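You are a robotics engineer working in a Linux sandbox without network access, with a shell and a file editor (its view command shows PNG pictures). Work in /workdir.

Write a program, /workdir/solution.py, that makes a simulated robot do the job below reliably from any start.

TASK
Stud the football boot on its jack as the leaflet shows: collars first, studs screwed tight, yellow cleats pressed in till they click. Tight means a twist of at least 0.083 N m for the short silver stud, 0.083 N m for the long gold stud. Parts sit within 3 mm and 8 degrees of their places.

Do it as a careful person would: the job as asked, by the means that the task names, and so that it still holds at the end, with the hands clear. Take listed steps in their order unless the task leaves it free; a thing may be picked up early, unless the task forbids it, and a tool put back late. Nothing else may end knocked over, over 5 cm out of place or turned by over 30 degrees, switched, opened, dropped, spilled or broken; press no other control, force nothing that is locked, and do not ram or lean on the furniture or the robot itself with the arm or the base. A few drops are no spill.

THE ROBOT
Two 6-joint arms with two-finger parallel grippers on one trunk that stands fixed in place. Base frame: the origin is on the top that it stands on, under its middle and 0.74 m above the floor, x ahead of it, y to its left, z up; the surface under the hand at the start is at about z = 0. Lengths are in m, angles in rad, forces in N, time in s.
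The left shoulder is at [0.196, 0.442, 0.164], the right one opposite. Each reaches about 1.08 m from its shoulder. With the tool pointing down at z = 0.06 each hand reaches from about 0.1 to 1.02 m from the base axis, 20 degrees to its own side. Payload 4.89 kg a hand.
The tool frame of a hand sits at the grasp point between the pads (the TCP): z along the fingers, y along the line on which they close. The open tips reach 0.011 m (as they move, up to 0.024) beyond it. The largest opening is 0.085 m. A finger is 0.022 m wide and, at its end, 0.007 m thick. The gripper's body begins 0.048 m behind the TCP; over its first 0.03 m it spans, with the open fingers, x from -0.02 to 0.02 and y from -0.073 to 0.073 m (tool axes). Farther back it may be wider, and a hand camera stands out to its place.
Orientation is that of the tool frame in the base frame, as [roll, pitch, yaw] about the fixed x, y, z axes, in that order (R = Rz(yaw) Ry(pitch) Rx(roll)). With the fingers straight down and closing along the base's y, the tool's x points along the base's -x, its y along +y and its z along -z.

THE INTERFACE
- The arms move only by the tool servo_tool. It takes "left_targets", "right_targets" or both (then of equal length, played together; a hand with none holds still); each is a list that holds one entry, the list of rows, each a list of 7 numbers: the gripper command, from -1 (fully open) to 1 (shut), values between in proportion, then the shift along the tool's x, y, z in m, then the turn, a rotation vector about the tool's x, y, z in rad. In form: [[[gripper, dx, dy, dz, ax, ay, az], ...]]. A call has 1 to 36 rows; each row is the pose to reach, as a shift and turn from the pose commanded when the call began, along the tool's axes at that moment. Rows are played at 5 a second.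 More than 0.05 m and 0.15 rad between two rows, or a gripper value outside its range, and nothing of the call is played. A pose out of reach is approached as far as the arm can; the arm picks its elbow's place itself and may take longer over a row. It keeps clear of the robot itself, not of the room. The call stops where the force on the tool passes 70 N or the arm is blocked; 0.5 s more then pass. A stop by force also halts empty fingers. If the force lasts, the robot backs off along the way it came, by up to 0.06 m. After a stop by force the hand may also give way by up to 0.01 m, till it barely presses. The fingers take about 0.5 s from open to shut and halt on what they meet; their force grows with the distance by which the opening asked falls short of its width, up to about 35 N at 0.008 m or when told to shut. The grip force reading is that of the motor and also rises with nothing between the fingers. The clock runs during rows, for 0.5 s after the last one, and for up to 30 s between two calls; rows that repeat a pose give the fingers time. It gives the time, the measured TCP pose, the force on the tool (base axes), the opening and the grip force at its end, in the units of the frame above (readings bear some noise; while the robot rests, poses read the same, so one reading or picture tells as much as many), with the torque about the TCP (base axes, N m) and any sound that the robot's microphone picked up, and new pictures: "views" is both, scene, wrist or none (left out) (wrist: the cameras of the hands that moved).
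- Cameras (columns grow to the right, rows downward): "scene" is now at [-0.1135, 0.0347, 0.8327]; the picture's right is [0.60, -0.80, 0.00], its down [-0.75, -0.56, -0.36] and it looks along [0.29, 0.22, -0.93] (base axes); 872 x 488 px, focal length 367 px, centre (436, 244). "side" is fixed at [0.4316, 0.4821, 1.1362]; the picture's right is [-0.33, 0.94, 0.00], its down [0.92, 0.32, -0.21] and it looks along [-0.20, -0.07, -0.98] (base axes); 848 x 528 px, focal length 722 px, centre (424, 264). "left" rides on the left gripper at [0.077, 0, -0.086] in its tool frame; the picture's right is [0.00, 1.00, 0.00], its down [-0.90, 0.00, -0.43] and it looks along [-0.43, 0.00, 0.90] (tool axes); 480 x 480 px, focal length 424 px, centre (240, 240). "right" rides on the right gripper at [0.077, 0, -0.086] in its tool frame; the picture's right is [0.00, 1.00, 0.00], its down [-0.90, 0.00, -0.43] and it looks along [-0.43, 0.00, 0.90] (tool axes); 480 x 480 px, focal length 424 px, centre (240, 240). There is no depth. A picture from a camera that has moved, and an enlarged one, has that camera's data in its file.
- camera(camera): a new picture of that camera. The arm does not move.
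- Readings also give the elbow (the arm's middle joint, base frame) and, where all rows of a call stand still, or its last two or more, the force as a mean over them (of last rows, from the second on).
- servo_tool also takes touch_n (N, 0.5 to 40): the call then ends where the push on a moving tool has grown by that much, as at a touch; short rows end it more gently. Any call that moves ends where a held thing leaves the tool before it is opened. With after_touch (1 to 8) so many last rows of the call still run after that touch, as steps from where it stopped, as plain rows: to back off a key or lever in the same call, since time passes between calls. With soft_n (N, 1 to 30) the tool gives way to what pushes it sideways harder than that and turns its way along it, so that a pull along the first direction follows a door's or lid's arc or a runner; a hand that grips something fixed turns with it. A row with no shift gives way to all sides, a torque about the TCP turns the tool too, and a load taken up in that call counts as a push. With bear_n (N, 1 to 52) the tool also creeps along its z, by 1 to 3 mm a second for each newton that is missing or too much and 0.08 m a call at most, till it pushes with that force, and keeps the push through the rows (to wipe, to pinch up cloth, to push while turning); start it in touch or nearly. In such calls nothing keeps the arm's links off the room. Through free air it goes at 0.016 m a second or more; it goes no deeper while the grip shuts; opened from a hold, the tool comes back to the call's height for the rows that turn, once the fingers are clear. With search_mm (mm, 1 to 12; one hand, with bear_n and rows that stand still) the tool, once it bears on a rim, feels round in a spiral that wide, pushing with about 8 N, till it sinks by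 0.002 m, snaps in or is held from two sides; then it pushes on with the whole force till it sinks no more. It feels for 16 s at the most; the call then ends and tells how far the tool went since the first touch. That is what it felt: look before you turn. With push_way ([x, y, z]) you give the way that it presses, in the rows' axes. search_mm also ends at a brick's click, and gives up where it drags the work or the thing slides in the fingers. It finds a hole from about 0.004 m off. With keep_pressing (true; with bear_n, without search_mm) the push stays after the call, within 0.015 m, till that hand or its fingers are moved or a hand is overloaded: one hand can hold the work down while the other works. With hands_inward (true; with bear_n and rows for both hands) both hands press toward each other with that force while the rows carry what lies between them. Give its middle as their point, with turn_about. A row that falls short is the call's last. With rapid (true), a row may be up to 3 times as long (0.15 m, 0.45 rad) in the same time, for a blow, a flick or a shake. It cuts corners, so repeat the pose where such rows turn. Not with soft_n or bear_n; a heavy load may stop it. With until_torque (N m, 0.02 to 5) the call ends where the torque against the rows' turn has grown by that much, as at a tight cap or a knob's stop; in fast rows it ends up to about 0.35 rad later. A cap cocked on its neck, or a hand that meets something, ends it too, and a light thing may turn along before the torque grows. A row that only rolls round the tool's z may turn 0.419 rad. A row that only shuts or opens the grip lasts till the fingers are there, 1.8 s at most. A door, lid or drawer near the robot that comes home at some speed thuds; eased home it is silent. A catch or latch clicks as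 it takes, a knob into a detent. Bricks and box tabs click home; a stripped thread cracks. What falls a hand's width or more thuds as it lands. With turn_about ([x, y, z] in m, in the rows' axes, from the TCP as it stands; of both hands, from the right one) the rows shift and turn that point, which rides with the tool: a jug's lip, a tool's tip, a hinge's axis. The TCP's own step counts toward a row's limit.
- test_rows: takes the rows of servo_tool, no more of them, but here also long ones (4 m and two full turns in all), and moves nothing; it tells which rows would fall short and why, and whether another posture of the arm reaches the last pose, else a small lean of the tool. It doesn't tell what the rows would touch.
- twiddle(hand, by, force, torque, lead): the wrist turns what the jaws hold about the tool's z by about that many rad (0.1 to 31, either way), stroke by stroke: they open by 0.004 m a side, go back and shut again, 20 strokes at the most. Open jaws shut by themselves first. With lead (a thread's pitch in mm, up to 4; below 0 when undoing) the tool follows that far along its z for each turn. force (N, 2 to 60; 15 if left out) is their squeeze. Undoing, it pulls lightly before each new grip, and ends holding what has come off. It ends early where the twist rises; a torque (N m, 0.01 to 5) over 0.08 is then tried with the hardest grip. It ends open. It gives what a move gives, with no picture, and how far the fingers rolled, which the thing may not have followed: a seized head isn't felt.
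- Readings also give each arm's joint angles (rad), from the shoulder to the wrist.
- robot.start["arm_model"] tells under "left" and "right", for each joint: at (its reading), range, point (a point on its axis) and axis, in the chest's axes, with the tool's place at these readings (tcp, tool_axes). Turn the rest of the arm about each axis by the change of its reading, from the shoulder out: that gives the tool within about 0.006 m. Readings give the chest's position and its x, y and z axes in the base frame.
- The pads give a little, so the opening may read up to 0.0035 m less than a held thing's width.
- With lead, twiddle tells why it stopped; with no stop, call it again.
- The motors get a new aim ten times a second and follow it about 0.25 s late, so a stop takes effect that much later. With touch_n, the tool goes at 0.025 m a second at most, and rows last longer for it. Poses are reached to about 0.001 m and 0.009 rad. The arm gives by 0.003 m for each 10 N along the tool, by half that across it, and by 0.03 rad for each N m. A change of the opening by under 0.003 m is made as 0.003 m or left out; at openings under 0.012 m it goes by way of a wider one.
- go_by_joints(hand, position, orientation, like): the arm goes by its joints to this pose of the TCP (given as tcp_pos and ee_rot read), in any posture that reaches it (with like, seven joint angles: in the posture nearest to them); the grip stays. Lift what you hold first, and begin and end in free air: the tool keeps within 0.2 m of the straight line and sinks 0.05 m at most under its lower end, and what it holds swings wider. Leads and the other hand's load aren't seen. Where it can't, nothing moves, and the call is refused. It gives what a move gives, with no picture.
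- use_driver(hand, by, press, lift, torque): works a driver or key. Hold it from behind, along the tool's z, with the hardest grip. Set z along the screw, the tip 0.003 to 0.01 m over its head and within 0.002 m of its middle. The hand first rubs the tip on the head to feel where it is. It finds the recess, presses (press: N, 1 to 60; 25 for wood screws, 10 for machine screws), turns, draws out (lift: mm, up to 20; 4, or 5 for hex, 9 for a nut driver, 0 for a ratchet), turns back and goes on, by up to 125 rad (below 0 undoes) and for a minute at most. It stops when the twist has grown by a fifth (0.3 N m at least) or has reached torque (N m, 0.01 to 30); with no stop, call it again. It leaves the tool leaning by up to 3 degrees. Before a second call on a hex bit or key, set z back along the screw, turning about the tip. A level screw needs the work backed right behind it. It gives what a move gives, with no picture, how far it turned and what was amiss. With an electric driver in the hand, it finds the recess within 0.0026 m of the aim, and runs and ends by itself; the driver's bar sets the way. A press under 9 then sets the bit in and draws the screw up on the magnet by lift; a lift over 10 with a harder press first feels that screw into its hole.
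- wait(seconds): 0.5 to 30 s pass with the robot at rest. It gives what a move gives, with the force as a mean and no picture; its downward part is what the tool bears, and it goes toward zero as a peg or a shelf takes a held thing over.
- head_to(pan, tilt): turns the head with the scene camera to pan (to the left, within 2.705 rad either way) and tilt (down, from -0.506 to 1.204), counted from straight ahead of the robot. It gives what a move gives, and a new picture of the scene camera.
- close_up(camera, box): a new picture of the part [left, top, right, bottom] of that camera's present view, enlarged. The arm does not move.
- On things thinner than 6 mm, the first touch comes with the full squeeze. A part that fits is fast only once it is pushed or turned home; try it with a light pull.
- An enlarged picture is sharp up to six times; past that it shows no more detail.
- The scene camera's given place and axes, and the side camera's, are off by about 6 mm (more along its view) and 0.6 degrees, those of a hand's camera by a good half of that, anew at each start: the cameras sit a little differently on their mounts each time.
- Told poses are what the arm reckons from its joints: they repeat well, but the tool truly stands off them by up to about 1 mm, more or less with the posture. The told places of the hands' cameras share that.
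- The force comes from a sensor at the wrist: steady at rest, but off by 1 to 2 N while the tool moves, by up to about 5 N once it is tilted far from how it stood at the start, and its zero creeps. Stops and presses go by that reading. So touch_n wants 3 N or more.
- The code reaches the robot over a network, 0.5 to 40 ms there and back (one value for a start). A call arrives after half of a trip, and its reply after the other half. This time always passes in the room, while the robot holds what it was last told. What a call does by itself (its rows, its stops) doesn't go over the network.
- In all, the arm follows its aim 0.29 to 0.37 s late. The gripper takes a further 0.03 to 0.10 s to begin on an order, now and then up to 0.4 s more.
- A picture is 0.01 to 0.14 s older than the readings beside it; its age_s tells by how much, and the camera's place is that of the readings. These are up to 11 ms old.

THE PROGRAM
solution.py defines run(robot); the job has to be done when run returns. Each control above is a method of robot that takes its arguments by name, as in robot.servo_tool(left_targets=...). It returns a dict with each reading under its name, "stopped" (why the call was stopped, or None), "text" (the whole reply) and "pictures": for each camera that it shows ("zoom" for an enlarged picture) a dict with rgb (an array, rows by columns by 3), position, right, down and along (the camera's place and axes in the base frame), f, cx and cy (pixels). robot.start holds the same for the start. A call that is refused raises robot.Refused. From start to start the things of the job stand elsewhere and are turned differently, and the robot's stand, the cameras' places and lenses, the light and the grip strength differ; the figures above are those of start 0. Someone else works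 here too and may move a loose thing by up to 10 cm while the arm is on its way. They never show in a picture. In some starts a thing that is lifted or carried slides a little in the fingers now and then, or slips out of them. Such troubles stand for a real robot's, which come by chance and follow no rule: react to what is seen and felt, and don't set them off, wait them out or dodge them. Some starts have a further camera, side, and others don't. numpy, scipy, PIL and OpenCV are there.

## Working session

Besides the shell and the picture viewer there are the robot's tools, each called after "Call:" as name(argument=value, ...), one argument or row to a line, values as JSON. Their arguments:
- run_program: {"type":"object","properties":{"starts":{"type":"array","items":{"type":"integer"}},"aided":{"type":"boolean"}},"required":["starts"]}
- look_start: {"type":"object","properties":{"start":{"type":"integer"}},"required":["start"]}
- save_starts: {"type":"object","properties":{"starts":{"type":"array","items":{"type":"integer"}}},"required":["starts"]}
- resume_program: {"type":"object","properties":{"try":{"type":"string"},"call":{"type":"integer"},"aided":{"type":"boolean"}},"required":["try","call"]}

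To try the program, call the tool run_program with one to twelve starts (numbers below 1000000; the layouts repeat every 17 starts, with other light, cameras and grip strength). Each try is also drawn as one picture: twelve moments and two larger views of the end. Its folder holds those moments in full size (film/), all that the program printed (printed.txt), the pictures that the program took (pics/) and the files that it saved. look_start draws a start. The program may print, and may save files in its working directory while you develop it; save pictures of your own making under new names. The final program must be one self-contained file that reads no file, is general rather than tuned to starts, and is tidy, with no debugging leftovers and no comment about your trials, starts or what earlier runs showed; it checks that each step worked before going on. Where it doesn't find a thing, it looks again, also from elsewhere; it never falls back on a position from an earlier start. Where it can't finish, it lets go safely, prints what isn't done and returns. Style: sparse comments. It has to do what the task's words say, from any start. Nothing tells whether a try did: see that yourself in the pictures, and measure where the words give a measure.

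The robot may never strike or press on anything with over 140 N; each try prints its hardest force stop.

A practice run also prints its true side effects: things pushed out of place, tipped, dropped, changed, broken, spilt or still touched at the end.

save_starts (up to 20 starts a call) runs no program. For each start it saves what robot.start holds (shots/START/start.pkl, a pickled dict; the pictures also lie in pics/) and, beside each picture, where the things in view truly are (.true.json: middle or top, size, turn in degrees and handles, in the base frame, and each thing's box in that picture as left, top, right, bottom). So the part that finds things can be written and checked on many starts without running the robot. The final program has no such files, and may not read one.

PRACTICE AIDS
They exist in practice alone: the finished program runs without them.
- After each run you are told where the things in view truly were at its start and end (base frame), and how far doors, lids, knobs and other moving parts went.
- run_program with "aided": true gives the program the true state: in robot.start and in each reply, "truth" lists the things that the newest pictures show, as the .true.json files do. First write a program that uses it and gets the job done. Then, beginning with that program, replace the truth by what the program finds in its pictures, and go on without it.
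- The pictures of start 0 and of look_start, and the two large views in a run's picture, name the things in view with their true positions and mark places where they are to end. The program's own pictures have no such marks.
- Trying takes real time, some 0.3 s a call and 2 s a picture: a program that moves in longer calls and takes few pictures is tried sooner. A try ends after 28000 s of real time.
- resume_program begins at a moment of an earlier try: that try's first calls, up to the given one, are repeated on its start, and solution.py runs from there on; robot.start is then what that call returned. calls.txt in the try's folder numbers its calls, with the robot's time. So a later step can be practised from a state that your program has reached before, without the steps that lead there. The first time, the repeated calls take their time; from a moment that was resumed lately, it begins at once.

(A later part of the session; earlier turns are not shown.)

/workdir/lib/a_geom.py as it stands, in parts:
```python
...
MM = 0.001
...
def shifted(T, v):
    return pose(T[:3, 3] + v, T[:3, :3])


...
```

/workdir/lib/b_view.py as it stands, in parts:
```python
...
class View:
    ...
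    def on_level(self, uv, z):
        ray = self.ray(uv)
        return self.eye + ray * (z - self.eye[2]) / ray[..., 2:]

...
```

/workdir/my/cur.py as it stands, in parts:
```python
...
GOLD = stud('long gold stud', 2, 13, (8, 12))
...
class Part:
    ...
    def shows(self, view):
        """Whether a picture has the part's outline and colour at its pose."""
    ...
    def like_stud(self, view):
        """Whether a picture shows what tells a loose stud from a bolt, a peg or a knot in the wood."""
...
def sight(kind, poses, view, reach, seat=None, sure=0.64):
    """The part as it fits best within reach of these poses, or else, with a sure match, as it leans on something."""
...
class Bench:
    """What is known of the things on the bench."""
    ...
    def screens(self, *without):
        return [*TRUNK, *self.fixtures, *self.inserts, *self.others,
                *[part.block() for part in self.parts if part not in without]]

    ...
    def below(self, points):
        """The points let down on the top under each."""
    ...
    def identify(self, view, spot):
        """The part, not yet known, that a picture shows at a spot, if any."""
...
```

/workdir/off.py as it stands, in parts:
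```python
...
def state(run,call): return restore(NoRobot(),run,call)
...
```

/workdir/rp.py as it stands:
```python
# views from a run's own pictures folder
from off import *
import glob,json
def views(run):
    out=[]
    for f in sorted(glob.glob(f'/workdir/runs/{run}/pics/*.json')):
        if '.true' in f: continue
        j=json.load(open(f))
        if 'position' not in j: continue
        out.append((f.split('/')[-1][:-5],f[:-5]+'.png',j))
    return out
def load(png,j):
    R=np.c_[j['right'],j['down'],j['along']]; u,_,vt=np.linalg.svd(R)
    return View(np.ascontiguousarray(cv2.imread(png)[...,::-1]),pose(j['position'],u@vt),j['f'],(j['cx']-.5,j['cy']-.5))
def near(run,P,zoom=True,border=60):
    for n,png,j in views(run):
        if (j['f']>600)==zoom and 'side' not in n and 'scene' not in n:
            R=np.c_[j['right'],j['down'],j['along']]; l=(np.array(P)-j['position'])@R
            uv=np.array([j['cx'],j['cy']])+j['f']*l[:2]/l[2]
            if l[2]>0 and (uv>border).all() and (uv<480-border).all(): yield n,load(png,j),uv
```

View /workdir/my/m141b.png

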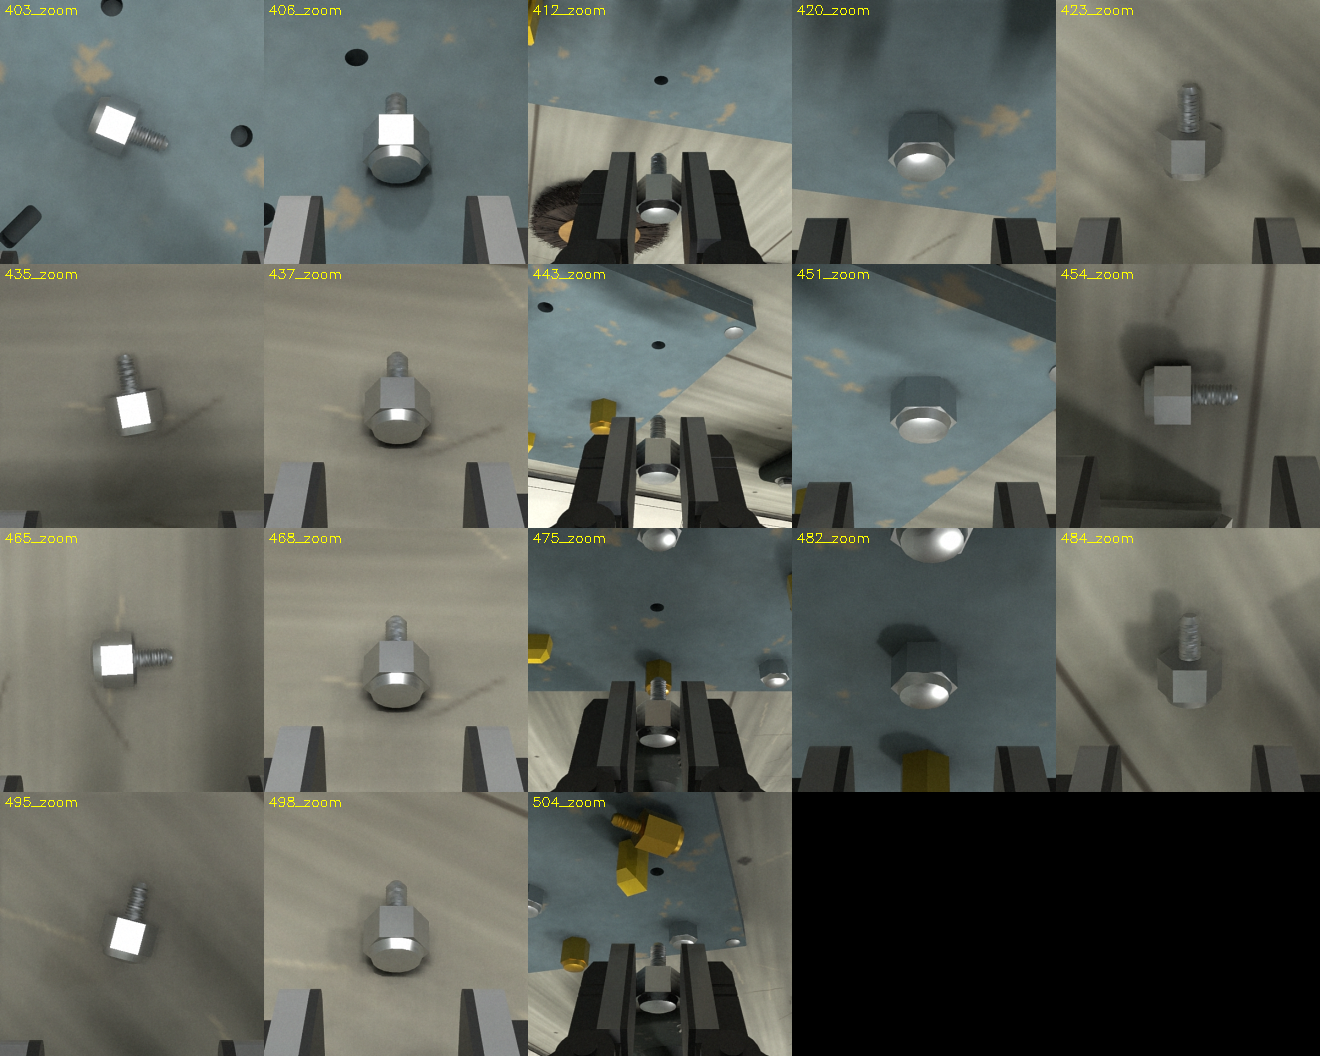

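View /workdir/my/m141a.png

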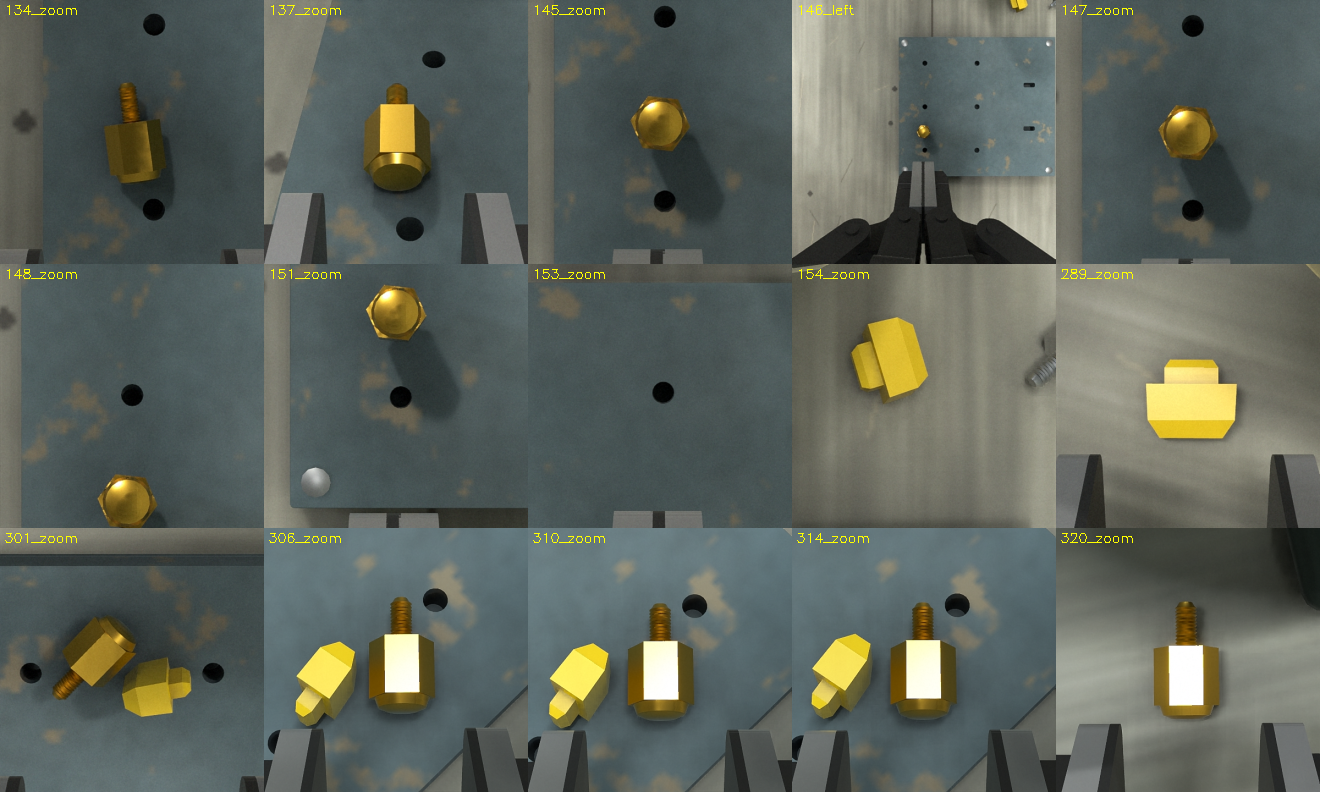

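View /workdir/my/e142.png

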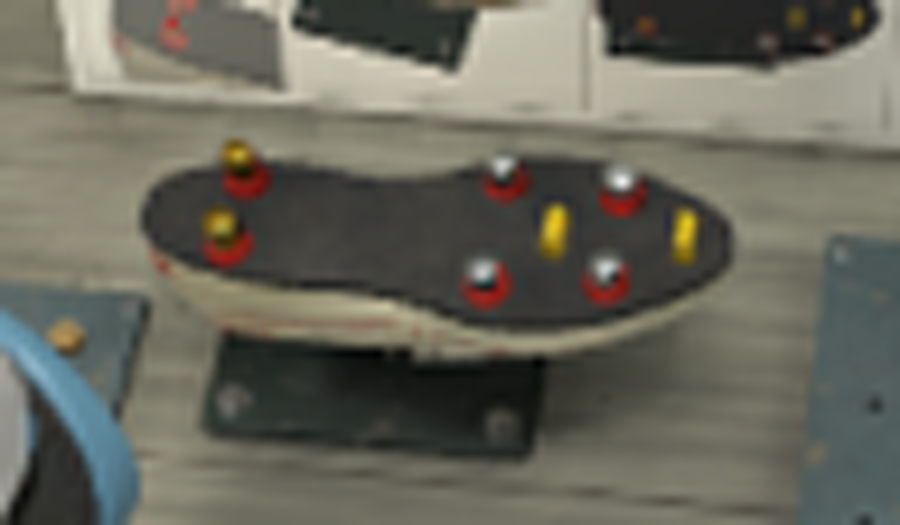

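```bash
cd /workdir && cat lib/c_parts.py lib/d_space.py
```

```text
# ------------------------------------------------------------------- parts
# Each part's frame has z up as it sits on the boot, and its origin on the face it sits on.

class Kind:
    """rests: its attitudes on a flat top; stages: the leans by which it is turned the right way up;
    jaws: the lines on which it is held true; core: the stretch of its axis for the pads to cover;
    depth: how far it reaches into or over its seat."""

    def __init__(self, name, count, shape, rests, stages, jaws, core, depth):
        self.name, self.count, self.shape, self.core, self.depth = name, count, shape, np.array(core) * MM, depth * MM
        self.stages = [turn(lean * DEG * X) for lean in stages]
        self.rests = [turn(yaw * DEG * Z) @ turn(tilt * DEG) for tilt, step in rests for yaw in range(0, 360, step)]
        self.jaws = ring(1, 0, jaws)
        self.spread = [2 * MM, 2 * MM, 0, *[0.2 * (len(stages) > 1)] * 2, 0.1]
        self.middle = (shape.corners.min(0) + shape.corners.max(0)) / 2

    def laid(self, R, point):
        """Its pose in this attitude on a top, with its middle over the point."""
        return pose(point - R @ self.middle * [1, 1, 0] - (self.shape.corners @ R[2]).min() * Z, R)


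def stud(name, count, length, core):
    shape = Solid([[ring(7.5, 0, 6), ring(7.5, length, 6)],
                   [ring(6.2, length), ring(5.4, length + 2.3), ring(1.9, length + 3.4)],
                   [ring(2.3, 0, 16), ring(2.3, -9.1, 16), ring(1.5, -10.6, 16)]])
    return Kind(name, count, shape, [(90 * X, 8), (0 * X, 70), (180 * X, 70)], [90], 12, core, 10.6)


SILVER = stud('short silver stud', 4, 8, (5.5, 7.5))
GOLD = stud('long gold stud', 2, 13, (8, 12))
CLEAT = Kind('yellow cleat', 2, Solid([[oblong(20, 8.5, 0), oblong(19.4, 7.4, 8), oblong(14, 3, 12)],
                                       [oblong(12, 3.8, 0), oblong(12, 3.8, -3.9), oblong(9.6, 2.1, -5.7)]]),
             [(90 * X, 8), (90 * Y, 10), (0 * X, 16), (180 * X, 16)], [90], 4, (7, 8), 5.7)
COLLAR = Kind('red collar', 6, Solid([[ring(9.8, 0), ring(8.15, 7)]], rims=[(ring(5, 7), Z), (ring(5, 0), -Z)]),
              [(0 * X, 360), (180 * X, 360), (30 * X, 20), (103 * X, 12)], [30, 103], 24, (4.5, 7), 4.1)
KINDS, STUDS = (COLLAR, SILVER, GOLD, CLEAT), (SILVER, GOLD)


class Part:
    def __init__(self, kind, T, seat=None):
        self.kind, self.T, self.seat = kind, T, seat

    def middle(self):
        return apply(self.T, self.kind.middle)

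    def stages(self):
        return [R for R in self.kind.stages if R[2, 2] > self.T[2, 2] + 0.3]

    def twins(self):
        """Its poses that look the same, where it stands on its head."""
        step = {COLLAR: 30, CLEAT: 180}.get(self.kind, 60) if self.T[2, 2] < -0.9 else 180
        return rolled(self.T, np.arange(0, 180, step) * DEG)

    def block(self):
        return Block(self.kind.shape.corners, self.T)

    def outline(self, view):
        """The points on the edges of its body that a picture should show; none if most are hidden."""
        points = self.kind.shape.edges(apply(inverse(self.T), view.eye))[0]
        points = apply(self.T, points[points[:, 2] > -0.1 * MM])
        seen = view.sees(points)
        return points[seen & (seen.mean() > 0.5)]

    def shows(self, view):
        """Whether a picture has the part's outline and colour at its pose."""
        near, shape, centre = view.around(self.middle(), 0.02, 0.3 * MM), self.kind.shape, apply(self.T, 4 * MM * Z)
        points, lying = self.outline(near), abs(self.T[2, 2]) < 0.5
        if not len(points):
            return False
        colours = sample(tones(near.rgb), near.project(centre + 0.75 * (points - centre)))
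        red, (pale, yellow) = np.median(colours[:, 1]), np.quantile(colours[:, 2], (0.3, 0.8))
        plain, ribbed = (pale if lying else yellow) < 0.2, lying and self.threaded(view)
        least, coloured = {COLLAR: (0.72, red > 0.15),
                           CLEAT: (0.7, yellow > 0.05 and red < 0.22),
                           GOLD: (0.66, yellow > 0.2 and red < 0.25),
                           SILVER: (0.47 if ribbed else 0.53, plain and red < 0.12)}[self.kind]
        fit = match(shape, self.T, near)
        beside = np.mean([match(shape, shifted(self.T, step), near) for step in ring(1.5 * MM, 0, 5)])
        self.stat = (fit, fit - beside, red, yellow, pale)  # DEV
        return coloured and fit > max(least, min(beside + 0.09, 0.88))

    def like_stud(self, view):
        """Whether a picture shows what tells a loose stud from a bolt, a peg or a knot in the wood."""
        if self.T[2, 2] < -0.9:
            near = view.around(self.middle(), 0.02, 0.3 * MM)
            fit, askew = (match(self.kind.shape, T, near) for T in rolled(self.T, [0, 30 * DEG]))
            if fit + 2 * (fit - askew) > 0.81:
                return True
        return (self.cornered if self.T[2, 2] > 0.9 else self.threaded)(view)

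    def cornered(self, view):
        """Whether a picture shows the six corners round the dome."""
        top = self.kind.shape.corners[norm(self.kind.shape.corners[:, :2], axis=1) > 7 * MM, 2].max()
        grey = np.log(view.colours(apply(self.T, ring(6.9 * MM, top, 72))) + 20).mean(1).reshape(6, 12)
        flats = grey[:, 5:8].mean(1)
        return abs(np.median(grey[:, [11, 0, 1]].mean(1) - (flats + np.roll(flats, 1)) / 2)) > 0.28

    def threaded(self, view):
        """Whether a picture shows ribs all along the shank, and not beside it."""
        axis = self.T[:3, 2]
        side = unit(np.cross(axis, view.eye - self.T[:3, 3]))
        along, ribs = np.arange(-9, -1.25, 0.1)[:, None] * axis + 2 * np.cross(side, axis), []
        for offset in (0, -5, 5):
            points = self.T[:3, 3] + (along + (offset + np.linspace(-1.2, 1.2, 5))[:, None, None] * side) * MM
            grey = np.log(view.colours(points).mean(-1) + 20)
            fine = ndimage.gaussian_filter1d(grey, 1) - ndimage.gaussian_filter1d(grey, 4)
            ribs.append(abs(np.diff(fine))[:, :76].reshape(5, 4, 19).mean((0, 2)).min())
        return ribs[0] > 0.006 + 1.3 * min(ribs[1:])


def sight(kind, poses, view, reach, seat=None, sure=0.64):
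    """The part as it fits best within reach of these poses, or else, with a sure match, as it leans on something."""
    quality, T = locate(kind.shape, poses, view, reach, kind.spread)
    if seat is None and quality > 0.5 and abs(T[2, 2]) < 0.6 and not Part(kind, T).shows(view):
        poses = [T, *[pose(T[:3, 3], turn(lean) @ T[:3, :3]) for lean in ring(0.3, 0, 6)]]
        quality, leaning = locate(kind.shape, poses, view, 0.003, [2 * MM, 2 * MM, 0, 0.1, 0.1, 0.1])
        T = leaning if quality > sure else T
    return Part(kind, T, seat)


# --------------------------------------------------------------- obstacles

WAYS = unit(np.array([d for d in itertools.product(range(-2, 3), repeat=3) if np.gcd.reduce(d) == 1], float))
FAR = 0.03


class Block:
    """A convex obstacle: the hull of some corners, grown by a margin."""

    def __init__(self, corners, T=np.eye(4), margin=0.0):
        hull = ConvexHull(corners)
        corners = apply(T, hull.points[hull.vertices])
        normals = np.unique(np.vstack([WAYS, hull.equations[:, :3]]).round(4), axis=0) @ T[:3, :3].T
        self.normals, self.offsets = np.float32(normals.T), np.float32((corners @ normals.T).max(0) + margin)
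        self.low, self.high = corners.min(0) - margin, corners.max(0) + margin

    def distance(self, points):
        return (np.float32(points) @ self.normals - self.offsets).max(-1)

    def trim(self, points):
        """Pulls in the face just behind which these points lie, as they are known to be outside."""
        heights = (points @ self.normals - self.offsets).min(0)
        if -7 * MM < heights.max() < 0:
            self.offsets[heights.argmax()] += heights.max()

    def hides(self, points, eye):
        hidden, rays, middle = np.zeros(len(points), bool), points - eye, (self.low + self.high) / 2 - eye
        share = (rays @ middle / (rays * rays).sum(1)).clip(0, 1)
        near = norm(share[:, None] * rays - middle, axis=1) < norm(self.high - self.low) / 2
        start, end = (np.float32(p) @ self.normals - self.offsets for p in (points[near], eye))
        t, entering = start / (start - end + np.float32(1e-12)), end < start
        hidden[near] = np.where(entering, t, 0).max(1).clip(0) < np.where(entering, 1, t).min(1).clip(None, 1)
        return hidden


class Heap(Block):
    """An obstacle from some points down to the bench."""

    def __init__(self, points, margin):
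        super().__init__(np.vstack([points, points * [1, 1, 0]]), margin=margin)
        self.points = points


def box(x, y, z):
    return np.array(list(itertools.product(x, y, z)), float) * MM


def drum(radius, low, high, n=12):
    return np.vstack([ring(radius, low, n), ring(radius, high, n)]) * MM


def rod(a, b, radius):
    return Block(np.vstack([end + radius * WAYS[::3] for end in (a, b)]), margin=0.1 * radius)


def room(blocks, balls):
    """For each set of balls (n, m, 4): its least clearance, and how crowded it is."""
    least, crowding = np.full(len(balls), FAR), np.zeros(len(balls))
    points, radii = balls[..., :3], balls[..., 3]
    low, high = points - radii[..., None] - FAR, points + radii[..., None] + FAR
    lowest, highest = low.min((0, 1)), high.max((0, 1))
    for block in blocks:
        if (lowest > block.high).any() or (highest < block.low).any():
            continue
        near = ((low < block.high) & (high > block.low)).all(-1)
        clear = np.full(near.shape, FAR)
        clear[near] = block.distance(points[near]) - radii[near]
        least = np.minimum(least, clear.min(1))
        for group in (clear[:, :PAD_BALLS], clear[:, PAD_BALLS:]):
            crowding += np.exp(-group.min(1).clip(0) / (4 * MM))
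    return least, crowding


def tip_of(width):
    """How far the fingertips reach beyond the TCP at this opening."""
    return np.sqrt(0.057 ** 2 - (width / 2 - 0.0054) ** 2) - 0.0326


def finger_blocks(T, width):
    w, tip = width / 2 / MM, tip_of(width) / MM
    pad = box((-11, 11), (w + 0.3, w + 7), (tip - 38, tip - 0.5))
    rest = np.vstack([box((-7.5, 7.5), (w + 7, w + 13.5), [tip - 6]), box((-12, 12), (w, w + 32), [tip - 42]),
                      box((-18, 18), (w - 12, w + 45), [tip - 75])])
    return [Block(corners * (1, side, 1), T) for corners in (pad, rest) for side in (1, -1)]


def arm_blocks(name, T, margin=0.0):
    chain = forward(name, np.nan_to_num(joints(name, [T])))[1][0]
    links = ((0, 0.07), (1, 0.075), (2, 0.055), (3, 0.055), (4, 0.055))
    shoulder = rod(chain[0], SHOULDER * MIRROR[name][:3], 0.08 + margin)
    return [shoulder, *[rod(chain[i], chain[i + 1], r + margin) for i, r in links]]


def idle_blocks(name, T):
    return arm_blocks(name, T, 0.025) + [Block(box((-60, 110), (-80, 80), (-240, 25)), T, 0.025)]


PAD_BALLS = 40


def gripper_balls(width):
    """The gripper as balls (x, y, z, radius) in the tool frame, the pads first."""
    w, tip = width / 2 / MM, tip_of(width) / MM
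    pad = [(x, w + y, tip, 0) for x in (-11, 0, 11) for y in (0, 7)] + [(x, w + 3.5, tip - 8, 0) for x in (-11, 11)]
    pad += [(x, w + 3.5, tip - z, 3.8) for x in (-7.2, 0, 7.2) for z in (3.8, 12, 22, 32)]
    side = [(x, w + 13.5, tip - 6, 0.5) for x in (-7.5, 7.5)]
    side += [(0, w + 6 + 18 * t, tip - 14 - 35 * t, 8.5) for t in np.linspace(0, 1, 5)]
    side += [(0, (w + 24) * (1 - t) + (56 + 0.2 * w) * t, -26 - 42 * t, 11) for t in np.linspace(0.2, 1, 5)]
    side += [(x, (w + 6) * (1 - t) + 12 * t, tip - 64 - 20 * t, 12) for x in (-8, 8) for t in (0, 1)]
    side += [(0, 27, -78, 22), (-46, 8, -90, 12), (-46, 8, -112, 12), (-55, 17, -80, 2), (18, 17, -106, 16),
             (-18, 17, -106, 16)]
    middle = [(0, 0, -76, 24), (81, 0, -98, 26), (50, 0, -112, 20), (0, 0, -120, 40), (0, 0, -150, 42)]
    flip = np.array([1, -1, 1, 1])
    return np.vstack([pad, pad * flip, side, side * flip, middle]) * MM


# Link, place along it and radius: seven balls for the wrist, nine for the arm and two for the shoulder.
LINK_BALLS = [(5, 0.6, 48), (5, 0, 62), (5, -0.27, 58), (4, 0.5, 50), (4, 0, 62), (4, -0.27, 58), (3, -0.2, 58),
              (3, 0.5, 50), (3, 0, 62), (2, 0.75, 50), (2, 0.5, 50), (2, 0.25, 55), (1, 1, 70), (1, 0, 75),
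              (0, 0.75, 65), (0, 0.5, 70), (0, 0.25, 72), (0, 0, 97)]


def arm_balls(name, q, tool):
    """The tool's balls and the arm's, in the base frame, for joint angles (n, 6)."""
    T, chain = forward(name, np.nan_to_num(q))
    link, share, radius = np.array(LINK_BALLS).T
    link = link.astype(int)
    centres = np.concatenate([tool[:, :3] @ T[:, :3, :3].transpose(0, 2, 1) + T[:, None, :3, 3],
                              chain[:, link] + share[:, None] * (chain[:, link + 1] - chain[:, link])], 1)
    radii = np.broadcast_to(np.r_[tool[:, 3], radius * MM], centres.shape[:2])
    return np.dstack([centres, radii])


TABLE = Block(box((-900, 1500), (-1500, 1500), (-500, 0)))
TRUNK = [Block(drum(52, 0, 80)), Block(box((-140, 78), (-25, 25), (80, 108))),
         rod(np.array([0, 0, 0.1]), np.array([-0.08, 0, 0.85]), 0.03),
         *[Block(drum(80, 0, 235), pose(SHOULDER * MIRROR[name][:3] * [1, 1, 0])) for name in MIRROR]]


def arm_room(name, poses, tool, blocks):
    """Least clearance (negative where out of reach) and crowding of an arm at these tool poses."""
    q = joints(name, poses)
    balls = arm_balls(name, q, tool)
    least, crowding = room(blocks, balls[:, :-2])
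    bulk, links = balls[:, np.flatnonzero(tool[:, 3] > 8 * MM), None], balls[:, None, -11:]
    own = (norm(bulk[..., :3] - links[..., :3], axis=-1) - bulk[..., 3] - links[..., 3]).min((1, 2)) + 5 * MM
    free = joint_room(q)
    return (np.where(free > 0, np.minimum(least, own), -1.0),
            crowding + np.exp(-free.clip(0) / 0.05) + np.exp(-own.clip(0) / 0.01))


def line(A, B, step=0.04, angle=0.13):
    d, a = gap(A, B)
    n = max(1, int(np.ceil(max(d / step, a / angle))))
    return [between(A, B, (i + 1) / n) for i in range(n)]


def swing(name, A, B):
    """Poses from A to B with the joints moving evenly."""
    q = joints(name, [A, B])
    if np.isnan(q).any():
        return line(A, B)
    fine = forward(name, np.linspace(*q, 21))[0]
    d, a = np.max([gap(*pair) for pair in zip(fine, fine[1:])], 0)
    return [*forward(name, np.linspace(*q, int(20 * max(d / 0.044, a / 0.135)) + 2))[0][1:-1], B]


def back(T, distance):
    return T @ pose((0, 0, -distance))


def route(name, start, goal, tool, blocks):
    """A free way out from the start, across, and in to the goal. None if there is none."""
    def slack(poses, ends):
        """0 or more where the room is ample, -1 where it is the least that will do."""
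        ample = np.min([c + 0.15 * gap(np.array(poses), end)[0] for end, c in ends], 0).clip(None, 0.02)
        return ((arm_room(name, poses, tool, blocks)[0] - ample) / (0.8 * ample.clip(0) + 2 * MM)).min()

    def exits(T, end):
        found = [(0.0, [T])]
        for distance, height in itertools.product((0, 0.03, 0.06, 0.11), (0, 0.1, 0.2, 0.3, 0.42)):
            B = back(T, distance)
            if height > B[2, 3] + 0.03 or distance > height:
                up = shifted(B, max(height - B[2, 3], 0) * Z)
                poses = [T, *line(T, B, 0.02), *line(B, up)]
                found.append((slack(poses, [end]), poses))
        return [way for way in found if way[0] > -1]

    ends = list(zip((start, goal), arm_room(name, [start, goal], tool, blocks)[0].clip(-0.1)))
    pairs = [(len(a) + len(b) + gap(a[-1], b[-1])[0] / 0.04, min(s, t), a, b)
             for s, a in exits(start, ends[0]) for t, b in exits(goal, ends[1])]
    best = (-1, None)
    for _, free, a, b in sorted(pairs, key=lambda pair: pair[0]):
        for across in (swing(name, a[-1], b[-1]), line(a[-1], b[-1])) if free > best[0] else ():
            halves = [between(P, Q, 0.5) for P, Q in zip([a[-1], *across], across)]
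            least = min(free, slack(across + halves, ends))
            if least > best[0] and not (abs(np.diff(joints(name, [a[-1], *across]), axis=0)) > 0.4).any():
                best = (least, [*a[1:], *across, *b[-2::-1]])
            if best[0] > -0.2:
                return best[1]
    return best[1]
```

```bash
cd /workdir && cat off.py lib/x_dev.py lib/x_t1.py lib/x_t4.py lib/x_drop.py; cat fin.py | head -40; cat lib/a_geom.py
```

```text
import sys,pickle,time,mk
open('/workdir/my/cur.py','w').write(mk.lib()+open('/workdir/lib/x_dev.py').read())
sys.path.insert(0,'/workdir/my')
import cur
from cur import *
cur.note=lambda *a:None
class NoRobot:
    start={}; Refused=KeyError
cur.INSERT=cur.BORE
def state(run,call): return restore(NoRobot(),run,call)
def names(job,hand):
    b=job.bench; N={id(TABLE):'table'}
    for n,L in (('trunk',TRUNK),('fix',b.fixtures),('other',b.others),('parked',PARKED[job.other(hand).name])):
        for i,x in enumerate(L): N[id(x)]=f'{n}{i}'
    return N
def why(job,hand,T,opening,part=None):
    N=names(job,hand); tool=gripper_balls(opening); q=joints(hand.name,[T])
    if joint_room(q)[0]<0: return 'joint '+str(q[0].round(1))
    B=arm_balls(hand.name,q,tool)[0]; out=[]
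    B=B[:-2]
    for k in job.blocks(hand,part):
        d=k.distance(B[:,:3])-B[:,3]
        if d.min()<.0035: out.append('%s:b%d:%.0f'%(N.get(id(k),'part'),d.argmin(),d.min()/MM))
    own=arm_room(hand.name,[T],tool,[])[0][0]
    return ' '.join(out)+(' own%.0f'%(own/MM) if own<.004 else '')
def pics(run):
    d=pickle.load(open(f'/workdir/runs/{run}/log.pkl','rb'))
    for e in d['log']: e['v']=View(cv2.imdecode(e['png'],1),e['T'],e['f'],e['centre'],finger_blocks(e['tool'],e['opening']))
    return d
def pic(d,call): return min(d['log'],key=lambda e:abs(e['call']-call))['v']
def idn(job,d,c,spot):
    b=job.bench; view=pic(d,c); view.screens+=b.screens()
    for kind in KINDS:
        seats=[s for s in b.stands+b.seats if kind in s.kinds and kind is not COLLAR and norm(s.T[:3,3]-spot)<.02]
        for seat in (None,*seats):
            poses=[kind.laid(R,b.below(spot)) for R in kind.rests]
            if seat: poses=[shifted(T,3*MM*Z*bool(seat.below)) for T in seat.poses()[:4]]
            part=Part(kind,locate(kind.shape,poses,view,.002 if seat else .011,kind.spread)[1],seat)
            print(c,kind.name[:8],bool(seat),part.shows(view),kind in STUDS and part.like_stud(view),np.round(getattr(part,'stat',0),2),(part.T[:3,3]/MM).round(1),part.T[2,2].round(2),round(evidence(kind.shape,part.T,view.around(spot,.035,.3*MM)),1))

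import pickle, time, os, sys, traceback
np.set_printoptions(precision=4, suppress=True, linewidth=200)
LOG = []; TAG = ['']; LAST_REPLY = [None]; CALLS = [0]; TRACE = []
class Spy:
    def __init__(self, robot): self._r = robot; self.start = robot.start; self.Refused = robot.Refused
    def __getattr__(self, k):
        f = getattr(self._r, k)
        def g(**a):
            CALLS[0] += 1; LAST_REPLY[0] = r = f(**a)
            TRACE.append(dict(n=CALLS[0], name=k, args=a, reply={q: v for q, v in r.items() if q not in ('pictures', 'truth')}, tag=TAG[0])); return r
        return g
_init = Hand.__init__
def init(self, robot, name): _init(self, robot if isinstance(robot, Spy) else Spy(robot), name)
Hand.__init__ = init
_look = Hand.look
def look(self, box=None):
    v = _look(self, box)
    LOG.append(dict(tag=TAG[0], hand=self.name, png=cv2.imencode('.png', v.rgb)[1], T=v.T, f=v.f, centre=v.centre, tool=self.at(), mount=self.mount,
                    opening=self.width(), box=box, t=self.reading['time'], call=CALLS[0], truth=LAST_REPLY[0].get('truth')))
    return v
Hand.look = look
def dump(**k):
    pickle.dump(dict(log=[{**e, 'view': None, 'screens': []} for e in LOG], trace=TRACE, **k), open('log.pkl', 'wb'))
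_play = Hand.play
def play(self, poses, openings=None, **o):
    start = self.aim; n = len(TRACE)
    r = _play(self, poses, openings, **o)
    TRACE[n].update(start=start, poses=poses, result=r, hand=self.name)
    return r
Hand.play = play

def note(*a):
    line = ' '.join(x if isinstance(x, str) else np.array2string(np.round(x, 1), separator=',').replace(' ', '') if isinstance(x, np.ndarray) else '%.2f' % x if isinstance(x, float) else str(x) for x in a)
    with open('notes.txt', 'a') as f: f.write('%d %s\n' % (CALLS[0], line))
class Pk(pickle.Pickler):
    def persistent_id(self, o):
        if isinstance(o, Spy): return 'ROBOT'
        return NAMES.get(id(o))
class Uk(pickle.Unpickler):
    def persistent_load(self, k): return self.robot if k == 'ROBOT' else GLOBALS[k]
INSERT = BORE
GLOBALS = globals()
NAMES = {id(v): k for k, v in list(GLOBALS.items()) if k != "INSERT" if isinstance(v, (Kind, Outline, Solid)) or k == 'MOUNT' or isinstance(v, type) and v.__module__ == Hand.__module__}
def save(job, label=''):
    keep = [h.reading for h in job.hands]
    for h in job.hands: h.reading = {k: v for k, v in h.reading.items() if k not in ('pictures', 'truth')}
    with open('state_%d.pkl' % CALLS[0], 'wb') as f: Pk(f).dump(job)
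    note('STATE', label, 't', float(max(h.reading['time'] for h in job.hands)), 'MB', rss())
def restore(robot, run, call):
    u = Uk(open('/workdir/runs/%s/state_%d.pkl' % (run, call), 'rb')); u.robot = Spy(robot); CALLS[0] = call
    job = u.load(); job.__dict__.setdefault('stuck', []); job.__dict__.setdefault('vain_searches', 0); job.__dict__.setdefault('relays', 0)
    return job
def truth(job, word=''):
    return [(x['centre'], x['yaw'], x['tilt']) for x in LAST_REPLY[0].get('truth', []) if word in x['name']]
import resource
def rss(): return resource.getrusage(resource.RUSAGE_SELF).ru_maxrss // 1024

import traceback
def run(robot):
    job = Job(robot)
    try:
        job.work()
    except Exception:
        traceback.print_exc()
    print('troubles', job.troubles, 'calls', CALLS[0]); dump()

def run(robot):
    job = Job(robot)
    try:
        for _ in range(STEPS):
            save(job)
            try:
                if not job.step(): break
            except FAULTS as t:
                note('TROUBLE', str(t)[:90]); job.recover()
    except Exception:
        traceback.print_exc()
    print('troubles', job.troubles, 'calls', CALLS[0]); dump()
STEPS = 9

_move = Hand.move
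DICE = [None]
def move(self, poses):
    if DICE[0] is None: DICE[0] = np.random.default_rng(int(abs(self.robot.start['right_tcp_pos'][0]) * 1e4) + int(self.robot.start['pictures']['scene']['rgb'][100, 100].sum()))
    if self.part and len(poses) >= 5 and DICE[0].random() < 0.2:
        k = DICE[0].integers(2, len(poses)); self.play(poses[:k])
        note('DROP', self.part.kind.name, self.at()[:3, 3] / MM)
        part, self.part = self.part, None
        self.play([poses[k]] * 4, [self.width() + 0.008] * 2 + [0] * 2); self.part = part
        raise Trouble('dropped on purpose')
    return _move(self, poses)
Hand.move = move
PATIENCE = 70
import mk,ast,re,sys
src=mk.lib()
lines=[l for l in src.split('\n') if not l.strip().startswith('note(') and '# DEV' not in l]
src='\n'.join(lines)
compile(src,'s','exec')
out=sys.argv[1] if len(sys.argv)>1 else '/workdir/my/final.py'
open(out,'w').write(src)
print(len(lines),'lines')
for i,l in enumerate(lines):
    if len(l)>120: print('long',i+1,len(l),l.strip()[:70])
tree=ast.parse(src)
loads={n.id for n in ast.walk(tree) if isinstance(n,ast.Name) and isinstance(n.ctx,ast.Load)}|{n.attr for n in ast.walk(tree) if isinstance(n,ast.Attribute) and isinstance(n.ctx,ast.Load)}
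for n in ast.walk(tree):
    if isinstance(n,(ast.FunctionDef,ast.ClassDef)) and n.name not in loads and n.name not in('run','__init__'): print('unused def',n.name)
    if isinstance(n,ast.FunctionDef):
        ld={m.id for m in ast.walk(n) if isinstance(m,ast.Name) and isinstance(m.ctx,ast.Load)}
        st={m.id for m in ast.walk(n) if isinstance(m,ast.Name) and isinstance(m.ctx,ast.Store)}|{a.arg for a in n.args.args}
        for v in st-ld-{'_','self'}: print('unused local',n.name,v)
    if isinstance(n,ast.Attribute) and isinstance(n.ctx,ast.Store) and n.attr not in loads: print('unused attr',n.attr)
for n in tree.body:
    if isinstance(n,ast.Assign):
        for m in ast.walk(n):
            if isinstance(m,ast.Name) and isinstance(m.ctx,ast.Store) and m.id not in loads: print('unused global',m.id)
import builtins
defined={n.id for n in ast.walk(tree) if isinstance(n,ast.Name) and isinstance(n.ctx,ast.Store)}|{n.name for n in ast.walk(tree) if isinstance(n,(ast.FunctionDef,ast.ClassDef,ast.ExceptHandler))}|{a.arg for a in ast.walk(tree) if isinstance(a,ast.arg)}|{(a.asname or a.name) for a in ast.walk(tree) if isinstance(a,ast.alias)}|set(dir(builtins))
print('undefined',{n.id for n in ast.walk(tree) if isinstance(n,ast.Name)}-defined)
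"""Studs a football boot: collars, studs screwed tight, cleats pressed in."""
import itertools
from collections import namedtuple
from contextlib import suppress

import cv2
import numpy as np
from scipy import fft, ndimage
from scipy.spatial import ConvexHull, QhullError, cKDTree
from scipy.spatial.transform import Rotation

MM = 0.001
DEG = np.pi / 180
X, Y, Z = np.eye(3)
norm = np.linalg.norm


class Trouble(Exception):
    """A step did not work out."""


# A picture that shows nothing usable ends in one of the numerical errors.
FAULTS = (Trouble, ArithmeticError, LookupError, ValueError, QhullError, cv2.error)


# ---------------------------------------------------------------- geometry

def turn(vector):
    return Rotation.from_rotvec(np.array(vector, float)).as_matrix()


def turn_of(R):
    return Rotation.from_matrix(R).as_rotvec()


def unit(v):
    return v / norm(v, axis=-1, keepdims=True)


def pose(p=(0, 0, 0), R=np.eye(3)):
    T = np.eye(4)
    T[:3, :3], T[:3, 3] = R, p
    return T


def inverse(T):
    return pose(-T[:3, :3].T @ T[:3, 3], T[:3, :3].T)


def apply(T, points):
    return points @ T[:3, :3].T + T[:3, 3]


def shifted(T, v):
    return pose(T[:3, 3] + v, T[:3, :3])


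def between(A, B, t):
    w = turn_of(A[:3, :3].T @ B[:3, :3])
    return pose(A[:3, 3] + t * (B[:3, 3] - A[:3, 3]), A[:3, :3] @ turn(t * w))


def gap(A, B):
    """Distance and angle between two poses."""
    cosine = ((A * B)[..., :3, :3].sum((-2, -1)) - 1) / 2
    return norm((A - B)[..., :3, 3], axis=-1), np.arccos(np.clip(cosine, -1, 1))


def down(yaw=0.0, tilt=0.0):
    """Tool pointing down; a positive tilt raises the side with the camera."""
    return turn(yaw * Z) @ np.diag([-1.0, 1, -1]) @ turn(tilt * Y)


def upright(T):
    """The nearest attitude with the tool straight down."""
    return turn(np.cross(T[:3, 2], -Z)) @ T[:3, :3]


def rolled(T, angles):
    return [T @ pose(R=turn(angle * Z)) for angle in angles]


# -------------------------------------------------------------- kinematics

SHOULDER = np.array([0.06, -0.42, 0.164])
UPPER, FORE, SIDE, WRIST, TOOL = 0.425, 0.392, 0.134, 0.1, 0.242
JOINT_LOW = np.array([-2.9, -1.6, 0.25, -1.1, 0.35, -3.0])
JOINT_HIGH = np.array([2.9, 1.9, 2.77, 4.7, 2.8, 3.0])
MIRROR = {'right': np.ones(4), 'left': np.array([1.0, -1, 1, 1])}


def mirrored(name, T):
    return T * np.outer(MIRROR[name], MIRROR[name])


def forward(name, q):
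    """Tool poses and the chain of joint centres for joint angles (n, 6)."""
    a0, a1, a2, a3, a4, a5 = q.T[:, :, None]
    out = np.cos(a0) * X + np.sin(a0) * Y
    side = np.cross(Z, out)

    def along(a):
        return np.sin(a) * out + np.cos(a) * Z

    elbow = SHOULDER + UPPER * along(a1)
    first = elbow + FORE * along(a1 + a2)
    v = along(a1 + a2 - a3 + np.pi / 2)
    second = first + SIDE * side
    third = second + WRIST * v
    z = np.sin(a4) * along(a1 + a2 - a3 + np.pi) + np.cos(a4) * side
    x = -v * np.cos(a5) - np.cross(z, v) * np.sin(a5)
    T = np.tile(np.eye(4), (len(q), 1, 1))
    T[:, :3] = np.stack([x, np.cross(z, x), z, third + TOOL * z], 2)
    chain = [SHOULDER + 0.136 * side, elbow + 0.136 * side, elbow, first, second, third, third + 0.1 * z]
    return mirrored(name, T), np.stack(chain, 1) * MIRROR[name][:3]


def joints(name, T):
    """Joint angles for tool poses (n, 4, 4), elbow up; NaN where out of reach."""
    T = mirrored(name, np.asarray(T))
    x, z = T[:, :3, 0], T[:, :3, 2]
    third = T[:, :3, 3] - TOOL * z - SHOULDER
    with np.errstate(invalid='ignore'):
        a0 = np.arctan2(third[:, 1], third[:, 0]) - np.arcsin(SIDE / norm(third[:, :2], axis=1))
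        out = np.cos(a0)[:, None] * X + np.sin(a0)[:, None] * Y
        a4 = np.arccos((z * np.cross(Z, out)).sum(1))
        pitch = np.arctan2((z * out).sum(1), z[:, 2]) % (2 * np.pi) - np.pi / 2
        v = np.sin(pitch)[:, None] * out + np.cos(pitch)[:, None] * Z
        s, t = ((third - WRIST * v) * out).sum(1), (third - WRIST * v)[:, 2]
        a2 = np.arccos((s * s + t * t - UPPER ** 2 - FORE ** 2) / (2 * UPPER * FORE))
    a1 = np.arctan2(s, t) - np.arctan2(FORE * np.sin(a2), UPPER + FORE * np.cos(a2))
    a5 = np.arctan2(-(x * np.cross(z, v)).sum(1), -(x * v).sum(1))
    return np.stack([a0, a1, a2, a1 + a2 - pitch + np.pi / 2, a4, a5], 1)


def joint_room(q):
    """Distance to the nearest joint limit; negative where out of reach."""
    return np.nan_to_num(np.minimum(q - JOINT_LOW, JOINT_HIGH - q).min(1), nan=-1.0)
```

```bash
cd /workdir && ls runs/042_start116 | head -5; cat > dg.py <<'E'
from rp import *
import glob
f=sorted(glob.glob('runs/042_start116/state_*.pkl'),key=lambda s:int(s.split('_')[-1][:-4]))[1]
job=state('042_start116',int(f.split('_')[-1][:-4])); b=job.bench
print(b.holder,b.tray,b.boot)
d=np.array([0.315,0.54,0])-b.tray[:3,3]*[1,1,0]
B=Bench(*[shifted(T,d) for T in (b.holder,b.tray,b.boot)])
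run='050_start141'
V={n:(png,j) for n,png,j in views(run)}
for n in ['145_zoom','147_zoom']+[n for n,v,uv in near(run,[0.283,0.032,0.04],border=150)]:
    view=load(*V[n]); spot=B.below(view.on_level(np.array([240,240.]),0.022))+6*MM*Z
    view.screens+=B.screens()
    print(n,spot/MM, view.eye/MM)
    kind=GOLD
    laid=[kind.laid(R,B.below(spot)) for R in kind.rests]
    for poses in (laid,[T for T in laid if T[2,2]>.9]):
        part=sight(kind,poses,view,0.011,None,0.77)
        print('  ',part.shows(view),part.like_stud(view),np.round(getattr(part,'stat',0),2),(part.T[:3,3]/MM).round(1),part.T[2,2].round(2))
    p=B.identify(view,spot); print('  ->',p and (p.kind.name,p.T[:3,3]/MM,p.T[2,2]))
E
python3 dg.py
```

```text
calls.txt
film.png
notes.txt
printed.txt
solution.py
[[ 1.      0.0009 -0.      0.2948]
 [-0.0009  1.      0.     -0.0902]
 [ 0.     -0.      1.      0.    ]
 [ 0.      0.      0.      1.    ]] [[ 1.     -0.0038 -0.      0.2642]
 [ 0.0038  1.      0.      0.3889]
 [ 0.     -0.      1.      0.    ]
 [ 0.      0.      0.      1.    ]] [[ 1.     -0.006  -0.      0.3054]
 [ 0.006   1.      0.      0.1599]
 [ 0.     -0.      1.      0.    ]
 [ 0.      0.      0.      1.    ]]
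145_zoom [282.8414  26.4162  22.    ] [283.6  30.4 283.2]
   True False [0.85 0.22 0.14 0.6  0.57] [282.9  28.8  26.6] 1.0
   True False [0.85 0.22 0.14 0.6  0.57] [282.9  28.8  26.6] 1.0
  -> None
147_zoom [282.8143  28.6789  22.    ] [283.7  30.3 283.1]
   True False [0.86 0.22 0.13 0.6  0.57] [282.9  28.7  26.6] 1.0
   True False [0.86 0.22 0.13 0.6  0.57] [282.9  28.7  26.6] 1.0
  -> None
145_zoom [282.8414  26.4162  22.    ] [283.6  30.4 283.2]
   True False [0.85 0.22 0.14 0.6  0.57] [282.9  28.8  26.6] 1.0
   True False [0.85 0.22 0.14 0.6  0.57] [282.9  28.8  26.6] 1.0
  -> None
147_zoom [282.8143  28.6789  22.    ] [283.7  30.3 283.1]
   True False [0.86 0.22 0.13 0.6  0.57] [282.9  28.7  26.6] 1.0
   True False [0.86 0.22 0.13 0.6  0.57] [282.9  28.7  26.6] 1.0
  -> None
301_zoom [281.8203  37.3468  22.    ] [201.   38.2 270.3]
   True True [0.84 0.35 0.14 0.62 0.58] [284.2  24.1  22.5] 0.0
   False False [0.61 0.14 0.09 0.7  0.51] [285.1  41.5  26.6] 1.0
  -> ('long gold stud', array([284.1566,  24.0964,  22.4952]), np.float64(1.2751419494989225e-16))
306_zoom [278.4383  28.013   22.    ] [247.   56.7 192.7]
   True True [0.87 0.36 0.08 0.59 0.12] [280.6  24.3  22.5] 0.0
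   True False [0.67 0.14 0.06 0.66 0.09] [275.2  31.5  26.6] 1.0
  -> ('long gold stud', array([280.6013,  24.3192,  22.4952]), np.float64(1.8927088180766313e-16))
310_zoom [278.6703  26.3368  22.    ] [248.4  55.4 192.1]
   True True [0.87 0.35 0.08 0.59 0.08] [280.5  24.5  22.5] 0.0
   True True [0.67 0.15 0.06 0.66 0.06] [275.1  31.5  26.6] 1.0
  -> ('long gold stud', array([280.4848,  24.5342,  22.4952]), np.float64(1.604077099164251e-16))
314_zoom [278.3422  26.2963  22.    ] [248.3  55.7 192.4]
   True True [0.87 0.35 0.08 0.58 0.11] [280.5  24.6  22.5] 0.0
   True True [0.68 0.14 0.07 0.73 0.08] [275.1  31.6  26.6] 1.0
  -> ('long gold stud', array([280.5359,  24.5854,  22.4952]), np.float64(1.3831041537292447e-16))
```

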